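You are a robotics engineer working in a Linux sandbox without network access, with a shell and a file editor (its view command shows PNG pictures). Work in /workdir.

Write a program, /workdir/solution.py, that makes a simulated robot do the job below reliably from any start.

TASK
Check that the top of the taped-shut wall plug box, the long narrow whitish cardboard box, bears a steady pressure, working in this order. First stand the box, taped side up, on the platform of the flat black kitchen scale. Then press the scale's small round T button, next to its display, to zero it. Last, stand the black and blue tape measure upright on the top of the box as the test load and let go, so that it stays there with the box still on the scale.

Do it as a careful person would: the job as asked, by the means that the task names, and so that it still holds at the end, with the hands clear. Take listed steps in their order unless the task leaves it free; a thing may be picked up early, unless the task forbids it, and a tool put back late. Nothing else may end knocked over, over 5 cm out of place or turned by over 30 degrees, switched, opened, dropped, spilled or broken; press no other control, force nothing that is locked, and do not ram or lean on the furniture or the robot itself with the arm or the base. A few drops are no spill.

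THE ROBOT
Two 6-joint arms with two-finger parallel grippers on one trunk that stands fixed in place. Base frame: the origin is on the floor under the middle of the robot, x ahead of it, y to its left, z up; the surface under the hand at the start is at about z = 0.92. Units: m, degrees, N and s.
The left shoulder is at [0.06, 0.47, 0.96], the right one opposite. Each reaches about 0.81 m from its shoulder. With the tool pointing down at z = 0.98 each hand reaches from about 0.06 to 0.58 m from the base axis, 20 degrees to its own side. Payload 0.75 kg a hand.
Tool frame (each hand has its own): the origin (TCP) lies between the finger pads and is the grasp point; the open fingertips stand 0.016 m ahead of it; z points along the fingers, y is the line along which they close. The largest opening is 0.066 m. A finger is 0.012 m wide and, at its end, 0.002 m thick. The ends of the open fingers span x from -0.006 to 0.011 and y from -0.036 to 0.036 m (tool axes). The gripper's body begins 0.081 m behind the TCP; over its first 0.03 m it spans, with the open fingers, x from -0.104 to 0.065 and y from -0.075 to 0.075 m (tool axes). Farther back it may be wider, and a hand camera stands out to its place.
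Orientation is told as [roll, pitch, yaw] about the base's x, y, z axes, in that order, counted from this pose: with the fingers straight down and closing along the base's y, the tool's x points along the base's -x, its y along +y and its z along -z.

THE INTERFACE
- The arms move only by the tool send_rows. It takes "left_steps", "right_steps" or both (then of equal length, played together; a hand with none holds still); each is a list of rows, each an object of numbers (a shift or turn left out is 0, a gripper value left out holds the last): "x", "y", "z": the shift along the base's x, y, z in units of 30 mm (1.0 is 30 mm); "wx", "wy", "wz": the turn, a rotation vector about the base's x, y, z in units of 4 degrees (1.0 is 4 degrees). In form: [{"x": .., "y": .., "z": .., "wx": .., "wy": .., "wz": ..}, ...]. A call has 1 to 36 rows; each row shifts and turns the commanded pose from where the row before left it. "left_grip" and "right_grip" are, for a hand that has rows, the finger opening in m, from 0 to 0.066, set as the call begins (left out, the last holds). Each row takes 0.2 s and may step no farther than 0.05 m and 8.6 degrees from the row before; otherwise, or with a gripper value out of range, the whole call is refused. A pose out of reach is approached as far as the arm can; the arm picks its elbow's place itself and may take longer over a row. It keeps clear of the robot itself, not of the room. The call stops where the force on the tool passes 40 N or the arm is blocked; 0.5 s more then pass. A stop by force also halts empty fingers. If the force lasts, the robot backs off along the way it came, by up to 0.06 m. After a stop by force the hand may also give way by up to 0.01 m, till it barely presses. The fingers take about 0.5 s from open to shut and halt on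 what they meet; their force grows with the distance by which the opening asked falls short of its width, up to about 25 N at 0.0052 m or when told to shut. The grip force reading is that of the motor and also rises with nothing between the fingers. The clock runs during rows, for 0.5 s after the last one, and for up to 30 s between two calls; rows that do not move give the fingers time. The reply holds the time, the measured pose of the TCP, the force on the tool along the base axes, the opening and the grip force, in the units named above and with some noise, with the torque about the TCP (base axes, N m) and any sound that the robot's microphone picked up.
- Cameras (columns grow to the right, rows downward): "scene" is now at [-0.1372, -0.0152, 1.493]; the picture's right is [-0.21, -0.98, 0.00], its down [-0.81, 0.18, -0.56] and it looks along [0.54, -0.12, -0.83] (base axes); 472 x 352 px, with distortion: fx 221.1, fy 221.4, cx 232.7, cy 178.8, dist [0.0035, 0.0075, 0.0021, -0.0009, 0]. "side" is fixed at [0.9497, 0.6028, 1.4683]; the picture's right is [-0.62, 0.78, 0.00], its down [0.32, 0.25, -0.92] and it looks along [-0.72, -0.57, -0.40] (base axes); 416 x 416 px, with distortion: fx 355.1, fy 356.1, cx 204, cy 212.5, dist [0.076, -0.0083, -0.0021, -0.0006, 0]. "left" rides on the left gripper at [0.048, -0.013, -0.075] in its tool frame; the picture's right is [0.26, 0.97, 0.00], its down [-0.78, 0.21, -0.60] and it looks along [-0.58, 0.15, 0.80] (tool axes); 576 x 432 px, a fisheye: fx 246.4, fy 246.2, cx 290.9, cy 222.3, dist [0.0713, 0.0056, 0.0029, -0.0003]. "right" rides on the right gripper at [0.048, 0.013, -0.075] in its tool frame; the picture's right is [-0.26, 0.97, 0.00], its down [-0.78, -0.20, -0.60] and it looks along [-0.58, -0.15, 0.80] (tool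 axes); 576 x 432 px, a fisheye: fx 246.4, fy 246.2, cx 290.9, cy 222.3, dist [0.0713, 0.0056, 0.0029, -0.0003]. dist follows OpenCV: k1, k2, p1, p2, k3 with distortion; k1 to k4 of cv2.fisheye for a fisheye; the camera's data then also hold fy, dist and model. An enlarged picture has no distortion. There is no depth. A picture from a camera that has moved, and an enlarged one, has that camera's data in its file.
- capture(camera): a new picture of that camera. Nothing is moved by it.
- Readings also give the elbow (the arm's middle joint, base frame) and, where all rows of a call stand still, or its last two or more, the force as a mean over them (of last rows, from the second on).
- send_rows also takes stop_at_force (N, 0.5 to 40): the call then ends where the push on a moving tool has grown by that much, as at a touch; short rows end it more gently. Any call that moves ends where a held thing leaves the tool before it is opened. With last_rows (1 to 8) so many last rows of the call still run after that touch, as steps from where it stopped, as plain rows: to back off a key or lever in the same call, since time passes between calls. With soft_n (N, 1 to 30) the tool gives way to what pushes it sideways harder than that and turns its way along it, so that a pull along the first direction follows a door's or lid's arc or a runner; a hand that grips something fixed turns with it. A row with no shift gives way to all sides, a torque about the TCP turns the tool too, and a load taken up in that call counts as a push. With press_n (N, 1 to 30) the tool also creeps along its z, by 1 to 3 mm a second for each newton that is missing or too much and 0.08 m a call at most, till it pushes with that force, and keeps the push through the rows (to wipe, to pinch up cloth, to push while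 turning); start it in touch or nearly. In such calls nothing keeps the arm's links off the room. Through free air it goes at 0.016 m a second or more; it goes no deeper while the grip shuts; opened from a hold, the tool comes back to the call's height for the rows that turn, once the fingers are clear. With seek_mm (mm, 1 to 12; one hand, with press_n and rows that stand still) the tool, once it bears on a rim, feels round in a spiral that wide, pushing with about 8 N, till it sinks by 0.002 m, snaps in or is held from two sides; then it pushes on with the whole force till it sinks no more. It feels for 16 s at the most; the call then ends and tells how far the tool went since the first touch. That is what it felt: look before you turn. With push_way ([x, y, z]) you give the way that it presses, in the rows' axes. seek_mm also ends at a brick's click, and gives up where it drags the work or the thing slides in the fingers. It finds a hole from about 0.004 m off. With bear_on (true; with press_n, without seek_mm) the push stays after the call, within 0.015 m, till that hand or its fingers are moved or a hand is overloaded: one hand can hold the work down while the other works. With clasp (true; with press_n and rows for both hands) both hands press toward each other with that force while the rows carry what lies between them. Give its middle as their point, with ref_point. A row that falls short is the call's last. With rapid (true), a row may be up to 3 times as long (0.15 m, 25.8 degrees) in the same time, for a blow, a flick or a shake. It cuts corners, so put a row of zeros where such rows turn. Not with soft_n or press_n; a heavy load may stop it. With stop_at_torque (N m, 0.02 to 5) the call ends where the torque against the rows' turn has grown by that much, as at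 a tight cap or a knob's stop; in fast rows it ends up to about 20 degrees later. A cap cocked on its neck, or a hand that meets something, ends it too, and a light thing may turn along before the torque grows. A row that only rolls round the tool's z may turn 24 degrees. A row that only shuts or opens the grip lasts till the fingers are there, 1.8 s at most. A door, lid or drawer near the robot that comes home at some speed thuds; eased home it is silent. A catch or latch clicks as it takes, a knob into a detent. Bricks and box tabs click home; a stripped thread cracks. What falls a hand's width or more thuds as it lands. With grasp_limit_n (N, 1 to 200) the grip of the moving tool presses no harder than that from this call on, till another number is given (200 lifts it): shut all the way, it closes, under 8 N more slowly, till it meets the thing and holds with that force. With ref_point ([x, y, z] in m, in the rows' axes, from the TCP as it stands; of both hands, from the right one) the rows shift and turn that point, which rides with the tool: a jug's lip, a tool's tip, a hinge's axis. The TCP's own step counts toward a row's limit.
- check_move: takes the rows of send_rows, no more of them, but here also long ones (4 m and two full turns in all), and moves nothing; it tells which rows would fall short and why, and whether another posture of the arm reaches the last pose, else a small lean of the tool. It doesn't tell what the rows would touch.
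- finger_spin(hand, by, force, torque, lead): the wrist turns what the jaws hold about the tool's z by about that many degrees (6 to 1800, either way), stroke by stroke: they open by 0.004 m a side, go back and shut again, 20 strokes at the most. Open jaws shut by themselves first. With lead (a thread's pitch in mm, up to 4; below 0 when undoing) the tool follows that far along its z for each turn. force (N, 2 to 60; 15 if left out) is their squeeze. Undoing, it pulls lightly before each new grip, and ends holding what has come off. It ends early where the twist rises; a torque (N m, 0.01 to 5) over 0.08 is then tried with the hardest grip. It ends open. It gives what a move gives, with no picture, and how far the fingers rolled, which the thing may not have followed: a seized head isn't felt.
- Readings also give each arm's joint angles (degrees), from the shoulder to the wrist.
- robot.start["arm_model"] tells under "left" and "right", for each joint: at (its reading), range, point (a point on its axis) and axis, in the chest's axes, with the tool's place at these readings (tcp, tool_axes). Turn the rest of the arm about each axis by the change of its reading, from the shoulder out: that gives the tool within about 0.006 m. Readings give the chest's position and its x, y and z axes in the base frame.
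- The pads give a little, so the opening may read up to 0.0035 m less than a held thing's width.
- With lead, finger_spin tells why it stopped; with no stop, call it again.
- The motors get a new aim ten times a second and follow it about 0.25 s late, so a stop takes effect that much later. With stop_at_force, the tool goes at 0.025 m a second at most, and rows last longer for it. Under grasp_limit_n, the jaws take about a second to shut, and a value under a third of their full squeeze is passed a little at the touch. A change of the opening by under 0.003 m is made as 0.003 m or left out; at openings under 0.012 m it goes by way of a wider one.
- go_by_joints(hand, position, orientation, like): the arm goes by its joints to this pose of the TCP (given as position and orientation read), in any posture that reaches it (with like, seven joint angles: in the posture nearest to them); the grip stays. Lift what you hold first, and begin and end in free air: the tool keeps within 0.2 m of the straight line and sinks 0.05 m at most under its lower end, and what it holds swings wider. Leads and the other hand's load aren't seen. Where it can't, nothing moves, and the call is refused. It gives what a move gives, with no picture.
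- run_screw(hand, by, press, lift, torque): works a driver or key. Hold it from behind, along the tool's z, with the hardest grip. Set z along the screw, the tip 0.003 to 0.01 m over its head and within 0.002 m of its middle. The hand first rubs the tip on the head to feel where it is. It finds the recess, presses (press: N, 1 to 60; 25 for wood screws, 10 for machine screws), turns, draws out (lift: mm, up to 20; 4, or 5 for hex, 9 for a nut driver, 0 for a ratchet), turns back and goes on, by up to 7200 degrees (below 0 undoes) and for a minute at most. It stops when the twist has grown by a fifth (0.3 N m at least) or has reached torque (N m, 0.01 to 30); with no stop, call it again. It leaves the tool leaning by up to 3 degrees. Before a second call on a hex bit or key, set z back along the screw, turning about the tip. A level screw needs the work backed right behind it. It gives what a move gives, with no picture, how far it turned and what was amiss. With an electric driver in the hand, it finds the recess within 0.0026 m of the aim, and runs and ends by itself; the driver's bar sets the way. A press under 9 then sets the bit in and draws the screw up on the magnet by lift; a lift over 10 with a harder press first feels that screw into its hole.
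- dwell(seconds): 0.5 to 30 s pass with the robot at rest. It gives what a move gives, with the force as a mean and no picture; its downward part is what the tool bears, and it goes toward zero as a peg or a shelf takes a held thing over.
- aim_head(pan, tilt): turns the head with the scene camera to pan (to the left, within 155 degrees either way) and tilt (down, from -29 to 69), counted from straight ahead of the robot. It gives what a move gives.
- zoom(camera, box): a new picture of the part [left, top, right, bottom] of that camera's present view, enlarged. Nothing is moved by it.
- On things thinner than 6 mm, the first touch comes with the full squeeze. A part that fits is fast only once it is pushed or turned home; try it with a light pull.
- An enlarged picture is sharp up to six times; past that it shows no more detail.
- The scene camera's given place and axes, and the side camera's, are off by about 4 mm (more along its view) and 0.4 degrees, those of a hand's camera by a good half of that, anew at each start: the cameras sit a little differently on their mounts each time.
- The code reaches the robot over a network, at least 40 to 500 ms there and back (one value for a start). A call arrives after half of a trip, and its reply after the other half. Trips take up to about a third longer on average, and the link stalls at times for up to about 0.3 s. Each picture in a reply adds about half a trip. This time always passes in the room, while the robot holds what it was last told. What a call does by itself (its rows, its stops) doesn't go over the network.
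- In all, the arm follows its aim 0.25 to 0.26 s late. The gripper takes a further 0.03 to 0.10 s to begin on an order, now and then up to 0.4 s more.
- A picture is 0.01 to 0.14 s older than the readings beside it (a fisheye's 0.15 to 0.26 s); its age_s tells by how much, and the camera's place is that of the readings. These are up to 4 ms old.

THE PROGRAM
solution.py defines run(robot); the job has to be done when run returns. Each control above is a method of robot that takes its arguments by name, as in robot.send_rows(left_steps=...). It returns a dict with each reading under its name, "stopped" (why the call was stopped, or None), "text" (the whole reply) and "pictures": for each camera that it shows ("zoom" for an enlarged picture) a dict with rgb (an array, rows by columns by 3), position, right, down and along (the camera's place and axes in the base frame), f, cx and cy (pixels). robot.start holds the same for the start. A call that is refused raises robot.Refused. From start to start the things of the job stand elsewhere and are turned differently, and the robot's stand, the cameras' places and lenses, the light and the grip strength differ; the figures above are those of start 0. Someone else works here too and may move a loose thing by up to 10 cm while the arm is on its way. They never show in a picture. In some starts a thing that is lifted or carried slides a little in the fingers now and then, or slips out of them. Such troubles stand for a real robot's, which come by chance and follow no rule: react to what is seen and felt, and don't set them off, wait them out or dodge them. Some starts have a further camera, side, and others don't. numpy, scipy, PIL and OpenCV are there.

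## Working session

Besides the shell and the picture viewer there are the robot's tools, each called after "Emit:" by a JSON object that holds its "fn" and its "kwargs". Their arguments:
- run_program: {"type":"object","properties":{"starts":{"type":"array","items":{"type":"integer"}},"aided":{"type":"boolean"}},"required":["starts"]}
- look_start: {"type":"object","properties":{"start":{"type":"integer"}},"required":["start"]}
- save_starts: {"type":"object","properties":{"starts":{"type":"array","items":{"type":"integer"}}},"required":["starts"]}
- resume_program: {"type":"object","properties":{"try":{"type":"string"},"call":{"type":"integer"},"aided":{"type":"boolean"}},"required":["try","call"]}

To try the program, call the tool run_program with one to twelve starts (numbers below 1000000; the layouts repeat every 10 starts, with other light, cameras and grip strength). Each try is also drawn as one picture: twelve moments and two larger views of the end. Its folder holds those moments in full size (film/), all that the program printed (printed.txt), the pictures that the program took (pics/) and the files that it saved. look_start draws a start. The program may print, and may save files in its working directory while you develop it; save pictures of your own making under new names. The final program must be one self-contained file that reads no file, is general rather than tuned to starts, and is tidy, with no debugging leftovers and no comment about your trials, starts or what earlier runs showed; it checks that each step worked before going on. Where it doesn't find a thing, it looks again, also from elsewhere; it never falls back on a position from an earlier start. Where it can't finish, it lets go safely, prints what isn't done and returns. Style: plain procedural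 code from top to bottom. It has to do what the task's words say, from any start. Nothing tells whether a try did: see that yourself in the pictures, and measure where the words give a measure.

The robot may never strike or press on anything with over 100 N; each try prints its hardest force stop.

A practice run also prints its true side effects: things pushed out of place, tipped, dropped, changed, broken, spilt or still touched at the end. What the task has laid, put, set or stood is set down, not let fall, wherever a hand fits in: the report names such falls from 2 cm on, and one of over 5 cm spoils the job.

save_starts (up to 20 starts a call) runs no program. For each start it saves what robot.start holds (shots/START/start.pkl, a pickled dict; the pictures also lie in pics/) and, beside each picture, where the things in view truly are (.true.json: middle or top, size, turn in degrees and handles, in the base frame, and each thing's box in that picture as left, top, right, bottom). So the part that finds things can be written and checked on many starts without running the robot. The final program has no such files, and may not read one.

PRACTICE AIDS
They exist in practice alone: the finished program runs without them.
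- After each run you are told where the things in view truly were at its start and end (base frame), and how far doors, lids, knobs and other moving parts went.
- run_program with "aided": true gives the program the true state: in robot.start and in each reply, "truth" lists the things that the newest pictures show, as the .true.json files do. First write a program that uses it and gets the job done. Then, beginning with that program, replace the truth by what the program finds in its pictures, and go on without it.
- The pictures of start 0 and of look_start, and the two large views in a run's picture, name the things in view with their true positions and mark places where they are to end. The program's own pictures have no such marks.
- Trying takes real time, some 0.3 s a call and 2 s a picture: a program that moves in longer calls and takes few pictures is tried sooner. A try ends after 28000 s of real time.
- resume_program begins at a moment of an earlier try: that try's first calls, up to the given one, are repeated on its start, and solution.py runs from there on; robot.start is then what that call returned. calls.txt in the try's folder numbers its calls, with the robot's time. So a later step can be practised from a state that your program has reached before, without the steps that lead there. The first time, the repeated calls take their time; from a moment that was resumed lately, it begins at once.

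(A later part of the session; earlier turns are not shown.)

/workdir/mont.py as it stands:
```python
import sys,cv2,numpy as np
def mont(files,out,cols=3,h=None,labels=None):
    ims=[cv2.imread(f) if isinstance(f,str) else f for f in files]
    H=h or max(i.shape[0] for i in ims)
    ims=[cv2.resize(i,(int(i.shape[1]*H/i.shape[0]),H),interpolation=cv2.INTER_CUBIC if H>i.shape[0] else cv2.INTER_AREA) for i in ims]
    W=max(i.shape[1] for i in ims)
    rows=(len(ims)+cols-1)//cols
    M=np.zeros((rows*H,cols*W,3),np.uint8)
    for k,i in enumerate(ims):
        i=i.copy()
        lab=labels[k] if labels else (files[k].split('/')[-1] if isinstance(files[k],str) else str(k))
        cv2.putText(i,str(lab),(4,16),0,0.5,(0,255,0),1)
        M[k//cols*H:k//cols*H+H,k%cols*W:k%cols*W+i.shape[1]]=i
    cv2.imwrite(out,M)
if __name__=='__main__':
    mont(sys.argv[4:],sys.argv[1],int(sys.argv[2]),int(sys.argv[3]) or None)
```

```bash
cd /workdir && for s in 605 606 608 616; do echo == $s; ls runs/021_start$s/pics | grep png | tr '\n' ' ' | sed 's/.png//g'; echo; done; cat src/job.py
```

```text
== 605
000_left 000_right 000_scene 000_side 005_scene 006_zoom 007_zoom 008_scene 009_zoom 010_scene 011_zoom 012_zoom 017_left 021_left 025_left 031_zoom 032_scene 033_zoom 034_zoom 035_scene 036_zoom 037_zoom 042_left 046_left 050_left 054_left 066_zoom 069_zoom 070_zoom 073_zoom 074_zoom 077_zoom 078_zoom 080_zoom 081_zoom 084_zoom 085_zoom 087_zoom 088_zoom 092_zoom 093_zoom 095_zoom 097_zoom 099_zoom 106_zoom 107_scene 108_zoom 109_scene 110_zoom 111_zoom 116_right 120_right 124_right 128_right 131_right 140_zoom 141_scene 142_zoom 143_scene 144_zoom 145_zoom 150_right 153_right 157_right 169_right 173_right 176_right 190_zoom 191_scene 192_zoom 193_scene 194_zoom 195_zoom 199_left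 203_left 206_left 219_left 223_left 225_left 230_left 233_zoom 235_zoom 241_zoom 242_scene 243_zoom 244_scene 245_zoom 246_zoom 
== 606
000_left 000_right 000_scene 000_side 004_scene 005_zoom 006_zoom 007_scene 008_zoom 009_scene 010_zoom 011_zoom 016_left 020_left 026_zoom 027_scene 028_zoom 029_zoom 030_scene 031_zoom 032_zoom 037_left 041_left 045_left 057_zoom 060_zoom 061_zoom 064_zoom 065_zoom 068_zoom 069_zoom 072_zoom 073_zoom 075_zoom 076_zoom 079_zoom 080_zoom 082_zoom 085_zoom 087_zoom 092_zoom 093_zoom 095_zoom 098_zoom 100_zoom 102_zoom 104_zoom 106_zoom 109_zoom 111_zoom 117_zoom 118_scene 119_zoom 120_scene 121_zoom 122_zoom 127_right 131_right 135_right 139_right 142_right 151_zoom 152_scene 153_zoom 154_scene 155_zoom 156_zoom 161_right 164_right 167_right 179_right 184_right 187_right 200_zoom 201_scene 202_zoom 203_scene 204_zoom 205_zoom 210_left 213_left 216_left 228_left 232_left 234_left 239_left 242_zoom 244_zoom 246_zoom 252_zoom 253_scene 254_zoom 255_scene 256_zoom 257_zoom 
== 608
000_left 000_right 000_scene 000_side 005_scene 006_zoom 007_zoom 008_scene 009_zoom 010_scene 011_zoom 012_zoom 017_left 021_left 025_left 028_left 041_zoom 044_zoom 045_zoom 048_zoom 050_zoom 052_zoom 053_zoom 056_zoom 057_zoom 059_zoom 060_zoom 063_zoom 064_zoom 067_zoom 068_zoom 071_zoom 078_zoom 079_scene 080_zoom 081_scene 082_zoom 083_zoom 088_right 092_right 097_right 100_right 104_right 113_zoom 114_scene 115_zoom 116_scene 117_zoom 118_zoom 123_right 127_right 130_right 143_right 149_zoom 150_scene 151_zoom 152_scene 153_zoom 154_zoom 155_zoom 160_right 163_right 166_right 179_right 183_right 185_right 190_right 193_zoom 202_zoom 203_scene 204_zoom 205_scene 206_zoom 207_zoom 
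== 616
000_left 000_right 000_scene 000_side 005_scene 006_zoom 007_zoom 008_scene 009_zoom 010_scene 011_zoom 012_zoom 017_left 021_left 025_left 028_left 040_zoom 044_zoom 059_zoom 060_scene 061_zoom 062_zoom 063_scene 064_zoom 065_zoom 070_left 074_left 078_left 081_left 085_left 098_zoom 102_zoom 103_zoom 106_zoom 107_zoom 110_zoom 111_zoom 113_zoom 114_zoom 117_zoom 118_zoom 120_zoom 121_zoom 124_zoom 125_zoom 127_zoom 129_zoom 131_zoom 133_zoom 140_zoom 141_scene 142_zoom 143_scene 144_zoom 145_zoom 150_right 153_right 158_right 161_right 164_right 173_zoom 174_scene 175_zoom 176_scene 177_zoom 178_zoom 182_right 186_right 189_right 201_right 205_right 209_right 222_zoom 223_scene 224_zoom 225_scene 226_zoom 227_zoom 231_left 235_left 238_left 250_left 254_left 256_left 260_left 263_zoom 265_zoom 267_zoom 269_zoom 275_zoom 276_scene 277_zoom 278_scene 279_zoom 280_zoom 


# The job

STEPS = ("standing the box on the scale", "zeroing the scale", "standing the tape measure on the box")
WIDTH = {"box": (0.054, 0.063), "tape": (0.029, 0.044)}
LOOKS = {"box": ((0.055, 0.11), (0.03, 0.075), (0.012, 0.05)), "tape": ((0.05, 0.09), (0.03, 0.05), (0.02, 0.035))}
SQUEEZE = {"box": 16, "tape": 24}
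MOST_REGRIPS = 4
FINGERTIP = np.array([0.0083, 0.0, 0.0175])
WIDE, NARROW = spread_of(0.014, 0.012, 3, 3), spread_of(0.003, 0.003, 1, 1)
IN_FINGERS = np.r_[0.012, 0.012, 0.012, np.radians([2, 6, 3])]


def holding(hand, kind):
    return WIDTH[kind][0] < state["reply"][hand + "_grip_width"] < WIDTH[kind][1]


def shift_hand(robot, hand, by, step=0.012):
    return play(robot, hand, line(state[hand], (state[hand][0] + by, state[hand][1]), step))


def withdraw(robot, hand):
    """Open the fingers, draw them clear and take the arm out of the view."""
    grip(robot, hand, 0.066)
    shift_hand(robot, hand, 0.08 * UP - 0.04 * np.cross(state[hand][1][:, 1], UP))
    park(robot, hand)


def take(robot, hand, kind, pose, hold):
    """Home in on the thing with the hand's camera and grip it; gives the hold as it came out, or None."""
    play(robot, hand, swing(hand, state[hand], standoff(pose, hold, 0.04, 0.15)))
    looks = LOOKS[kind]
    for count, (back, up) in enumerate(looks + looks[-1:] * 5):
        nudge(robot, hand, standoff(pose, hold, back, up))
        pose = seen_from_hand(robot, hand, kind, pose, NARROW if count else WIDE)
        if pose is None:
            return None
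        aside = (standoff(pose, hold, back, up)[0] - read_pose(hand)[0]) @ pose[1][:, 1]
        dev("off", (standoff(pose, hold, back, up)[0] - read_pose(hand)[0]) @ pose[1] * 1e3)  #DEV
        if count >= len(looks) - 1 and abs(aside) < (0.0012 if kind == "box" else 0.003):
            break
    for share in (0.8, 0.62, 0.42, 0.2, 0, 0):
        goal = standoff(pose, hold, share * back, share * up)
        for _ in range(2):
            nudge(robot, hand, goal)
            dev("in", (goal[0] - read_pose(hand)[0]) @ pose[1] * 1e3, true(kind))  #DEV
            if read_pose(hand)[0][2] - goal[0][2] < 0.008:
                break
        else:
            shift_hand(robot, hand, 0.04 * UP)
            return None
    p, R = read_pose(hand)
    hold = (p - pose[0]) @ pose[1] * [1, 0, 1], turn("z", -yaw_of(pose)) @ R
    grip(robot, hand, 0.0, 7, grasp_limit_n=SQUEEZE[kind])
    dev("grip", state["reply"][hand + "_grip_width"], state["reply"][hand + "_grasp_force"], hold, true(kind))  #DEV
    return hold if holding(hand, kind) else None


def held_box(robot, hand, hold):
    """Where the scene camera sees the box in the fingers, about which it may have swung down, or None."""
    p, R = read_pose(hand)
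    p = p - state["bias"]
    pic, fits = close_up(robot, chained((p, R), inverse(hold))[0], 0.17), []
    for droop in (0, 14, 28, 42):
        guess = chained((p, R @ turn("y", droop)), inverse(hold))
        gripper = (placed((p, R), GRIPPER) - guess[0]) @ guess[1]
        pose, share = fit_box(in_frame(pic, guess), ORIGIN, IN_FINGERS, gripper)
        fits.append((share - 0.004 * droop, share, chained(guess, pose)))
        if share > 0.8:
            break
    _, share, pose = max(fits, key=lambda fit: fit[0])
    dev("held", pose, [round(float(f[1]), 2) for f in fits], true("box"))  #DEV
    keep("held", pic, (p, R), hold, pose, share)  #DEV
    return pose if share > 0.65 else None


def hold_on_tape(robot, hand, hold):
    """The hold as the hand's camera sees it now, for the tape measure may have slid down in the fingers."""
    pic = in_frame(hand_view(robot, hand), chained(read_pose(hand), inverse(hold)))
    starts = [(-depth * UP, turn("z", yaw)) for depth in (0.018, 0, 0.036) for yaw in (0, 180)]
    pose, match = fit_tape(pic, starts, spread_of(0.002, 0.006, 3, 2))
    dev("seat", pose[0] * 1e3, match, true("tape"))  #DEV
    state["in view"] = match > 0.7
    return raised(hold, -pose[0][2]) if state["in view"] else hold


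def level_box(robot, hand, hold):
    """Look at the held box; if it hangs, rock it level on its low edge and lift it again. True if it hung."""
    limit, lag = 10, read_pose(hand)[0][2] - state[hand][0][2]
    for count in range(12):
        box = held_box(robot, hand, hold)
        state["in view"] = box is not None
        if box is None:
            break
        grasp, far = chained(box, hold)[0], -np.sign(hold[0][0])
        edge = placed(box, BOX[None] * [far / 2, 0, -0.5])[0]
        droop = -np.degrees(np.arcsin(far * box[1][2, 0]))
        state["bias"] = read_pose(hand)[0] - grasp
        state["sag"] = max(grasp[2] - edge[2] - hold[0][2] - BOX[2] / 2, 0)
        if droop < limit or read_pose(hand)[0][2] - state[hand][0][2] > lag + 0.025:
            break
        limit = 4
        arc = spin(-far * np.radians(min(droop, 8)) * box[1][:, 1])
        if not shift_hand(robot, hand, edge + arc @ (grasp - edge) - grasp, 0.006) or not holding(hand, "box"):
            break
    if count:
        shift_hand(robot, hand, 0.035 * UP, 0.008)
    return count > 0


def carry(robot, hand, kind, hold, pose):
    """Bring the held thing to the pose; false if it doesn't get there in the fingers.

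    The bias is how far the hand's readings lie from the scene camera's view, the sag how low the box's end hangs."""
    p, R = chained(pose, hold)
    for _ in range(4):
        if not holding(hand, kind):
            break
        arrived = settle(robot, hand, (p + state["bias"] + state["sag"] * UP, R))
        dev("carried", read_pose(hand), state["reply"][hand + "_grip_width"], true(kind))  #DEV
        hung = kind == "box" and holding(hand, kind) and level_box(robot, hand, hold)
        if arrived and not hung:
            return holding(hand, kind)
    return False


def scale_in_place(robot, scale):
    seen = None if read_display(robot, scale) else find(robot, scale_guesses, check_scale)
    return seen is None or np.linalg.norm((seen[0] - scale[0])[:2]) < 0.015


def aim_at_box(robot, hand, hold, box):
    """Correct the aim by where the hand's camera sees the box past the tape measure; false if the box has gone."""
    tape = placed(chained(read_pose(hand), inverse(hold)), 1.15 * CORNERS * HALF["tape"])
    seen = seen_from_hand(robot, hand, "box", (box[0] + state["bias"], box[1]), WIDE, tape)
    if seen:
        state["bias"] = seen[0] - box[0] + (seen[1][:, 2] - UP) * (BOX[2] / 2 + HALF["tape"][2])
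        return True
    seen = find(robot, box_guesses, check_box, box)
    return seen is None or np.linalg.norm((seen[0] - box[0])[:2]) < 0.015


def set_down(robot, hand, scale):
    """Lower in small steps till the scale shows a load or the hand sinks no more."""
    watch = scale is not None and read_display(robot, scale) == "zero"
    heights, patience = [read_pose(hand)[0][2]], 6 if watch else 4
    while len(heights) < 50 and shift_hand(robot, hand, -0.004 * UP):
        heights.append(read_pose(hand)[0][2])
        dev("down", heights[-1], true("box"), true("tape"))  #DEV
        if watch and read_display(robot, scale) == "load":
            shift_hand(robot, hand, -(0.008 + state["sag"]) * UP, 0.004)
            break
        if len(heights) > patience and heights[-1 - patience] - heights[-1] < 0.006:
            break


def move(robot, kind, start, plan, scale, box):
    """Take the box or the tape measure along the planned route and stand it down.

    It is put back, to be taken anew, if once lifted it doesn't sit in the fingers as gripped, or if the way fails."""
    hand, hold, (lifted, entry, hover), goal = plan
    dev("plan", kind, hand, hold, goal)  #DEV
    staging = goal[0][2] < BENCH + HALF[kind][2] + 0.005
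    legs = 5 if kind == "box" and not staging else 1
    route = [lifted] + [(p, goal[1]) for p in np.linspace(entry[0], hover[0], legs + 1)]
    hold = take(robot, hand, kind, start, hold)
    if hold:
        state["bias"], state["sag"] = read_pose(hand)[0] - chained(start, hold)[0], 0.0
        gripped_at = hold[0][2] + state["bias"][2]
        for count, pose in enumerate(route):
            going = carry(robot, hand, kind, hold, pose)
            if going and kind == "tape":
                hold = hold_on_tape(robot, hand, hold)
            slide = hold[0][2] + state["bias"][2] - gripped_at
            if going and count == 0 and (slide > 0.018 or not state["in view"]):
                dev("SLID", slide, state["in view"])  #DEV
                state["regrips"] += 1
                going = state["regrips"] > MOST_REGRIPS
            if going and not staging and kind == "box" and count > 0:
                going = scale_in_place(robot, scale)
            if going and not staging and kind == "tape" and count == 1:
                going = aim_at_box(robot, hand, hold, box)
            if not going:
                goal, staging = start, True
                for pose in route[:min(count, 2)][::-1]:
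                    carry(robot, hand, kind, hold, pose)
                break
        carry(robot, hand, kind, hold, raised(goal, 0.015))
        if holding(hand, kind):
            set_down(robot, hand, None if staging else scale)
    withdraw(robot, hand)
    dev("left", true(kind))  #DEV


def press_button(robot, scale, box, depth):
    """Home in on the T button, press it with the shut fingertips and let go; false if it wasn't reached."""
    hand, holds = "right", []
    for azimuth, tilt in product((20, 30, 40), range(15, 51, 5)):
        R = tool_axes(azimuth, tilt)
        hold = BUTTON - 0.002 * heading(azimuth) - R @ FINGERTIP, R
        near = 0.025 - gap(placed(chained(scale, hold), GRIPPER[2:]), "box", box)
        effort = max(strain(hand, standoff(scale, hold, 0, 0.02)), 0.7)
        holds.append((effort + 30 * max(near, 0) + 0.003 * azimuth, hold))
    hold = min(holds, key=lambda option: option[0])[1]
    dev("button hold", hold)  #DEV
    play(robot, hand, swing(hand, state[hand], standoff(scale, hold, 0.05, 0.14)))
    for count, (back, up) in enumerate(((0.04, 0.09), (0.02, 0.05), (0, 0.02), (0, 0.012), (0, 0.006))):
        nudge(robot, hand, standoff(scale, hold, back, up))
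        scale = seen_from_hand(robot, hand, "scale", scale, NARROW if count else WIDE)
        if scale is None:
            break
        dev("off", (standoff(scale, hold, back, up)[0] - read_pose(hand)[0]) * 1e3)  #DEV
        if count == 1:
            grip(robot, hand, 0.0)
    else:
        nudge(robot, hand, standoff(scale, hold, 0, 0.002))
        shift_hand(robot, hand, -depth * UP, 0.004)
        dev("press", (read_pose(hand)[0] - chained(scale, hold)[0]) * 1e3, true("scale"))  #DEV
        shift_hand(robot, hand, (depth + 0.04) * UP)
    withdraw(robot, hand)
    return scale is not None


def stands_on(thing, support, reach):
    return np.abs((thing[0] - support[0]) @ support[1])[:2].max() < reach


def work(robot):
    """Look afresh each round and do the first step that is still open; gives why it can't finish, or None."""
    scale = box = tape = None
    presses, zeroed = 0, False
    for _ in range(16):
        if scale is None or read_display(robot, scale) is None:
            scale = find(robot, scale_guesses, check_scale) or (scale and (check_panel(robot, scale) or scale))
        if scale is None:
            return "the scale wasn't found"
        scale = level(scale, BENCH + SCALE_HEIGHT)
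        box = find(robot, box_guesses, check_box, box)
        tape = find(robot, tape_guesses, check_tape, tape)
        shown = read_display(robot, scale)
        dev("ROUND", shown, true("box"), true("tape"))  #DEV
        if box is None or tape is None:
            return "the " + ("box" if box is None else "tape measure") + " wasn't found standing"
        pan = chained(scale, (PAN, ORIGIN[1]))
        box = level(box, BENCH + BOX[2] / 2 + SCALE_HEIGHT * stands_on(box, pan, 0.07))
        loaded = tape[0][2] > box[0][2] + 0.04
        tape = level(tape, HALF["tape"][2] + (box[0][2] + BOX[2] / 2 if loaded else BENCH))
        zeroed = zeroed or (presses > 0 and shown == "zero")
        if not stands_on(box, pan, 0.045 if zeroed else 0.03) or gap(placed(scale, BUTTON[None]), "box", box) < 0.02:
            presses, zeroed, state["done"] = 0, False, 0
            plan = None if loaded else plan_move("box", box, scale, [("tape", tape)])
            if plan is None:
                return "no hand can take the box there"
            move(robot, "box", box, plan, scale, None)
            box = plan[3]
        elif not zeroed:
            state["done"] = 1
            presses += press_button(robot, scale, box, 0.016 + 0.008 * min(presses, 4))
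        elif not loaded:
            state["done"] = 2
            plan = plan_move("tape", tape, box, [("box", box)])
            if plan is None:
                return "no hand can take the tape measure there"
            move(robot, "tape", tape, plan, scale, box)
            tape = plan[3]
        else:
            return None if shown == "load" else "the scale doesn't show the test load"
    return "the step kept failing"


def run(robot):
    state.clear()
    state.update(reply=robot.start, sag=0.0, regrips=0, done=0)
    try:
        for hand in SIDE:
            state[hand] = read_pose(hand)
            park(robot, hand)
        problem = work(robot)
    except robot.Refused as refusal:
        problem = f"a call was refused ({refusal})"
        for hand in SIDE:
            state[hand] = read_pose(hand)
            if any(holding(hand, kind) for kind in WIDTH):
                set_down(robot, hand, None)
            withdraw(robot, hand)
    if problem:
        print(f"Not done: {', '.join(STEPS[state['done']:])}; {problem}.")
    else:
        print("Done: the tape measure stands on the box on the zeroed scale.")
```

```bash
cd /workdir && R=runs/021_start && python3 mont.py v/a.png 4 300 ${R}602/pics/040_zoom.png ${R}602/pics/048_scene.png ${R}616/pics/040_zoom.png ${R}616/pics/044_zoom.png ${R}608/pics/130_right.png ${R}608/pics/143_right.png ${R}608/pics/150_scene.png ${R}608/pics/155_zoom.png ${R}605/pics/017_left.png ${R}605/pics/025_left.png ${R}605/pics/010_scene.png ${R}605/pics/032_scene.png && python3 mont.py v/b.png 4 300 ${R}606/pics/009_scene.png ${R}606/pics/027_scene.png ${R}606/pics/016_left.png ${R}606/pics/020_left.png ${R}606/pics/057_zoom.png ${R}606/pics/076_zoom.png ${R}606/pics/080_zoom.png ${R}606/pics/082_zoom.png ${R}606/pics/085_zoom.png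 ${R}606/pics/087_zoom.png ${R}606/pics/093_zoom.png ${R}606/pics/119_zoom.png
```

```text
(no output)
```

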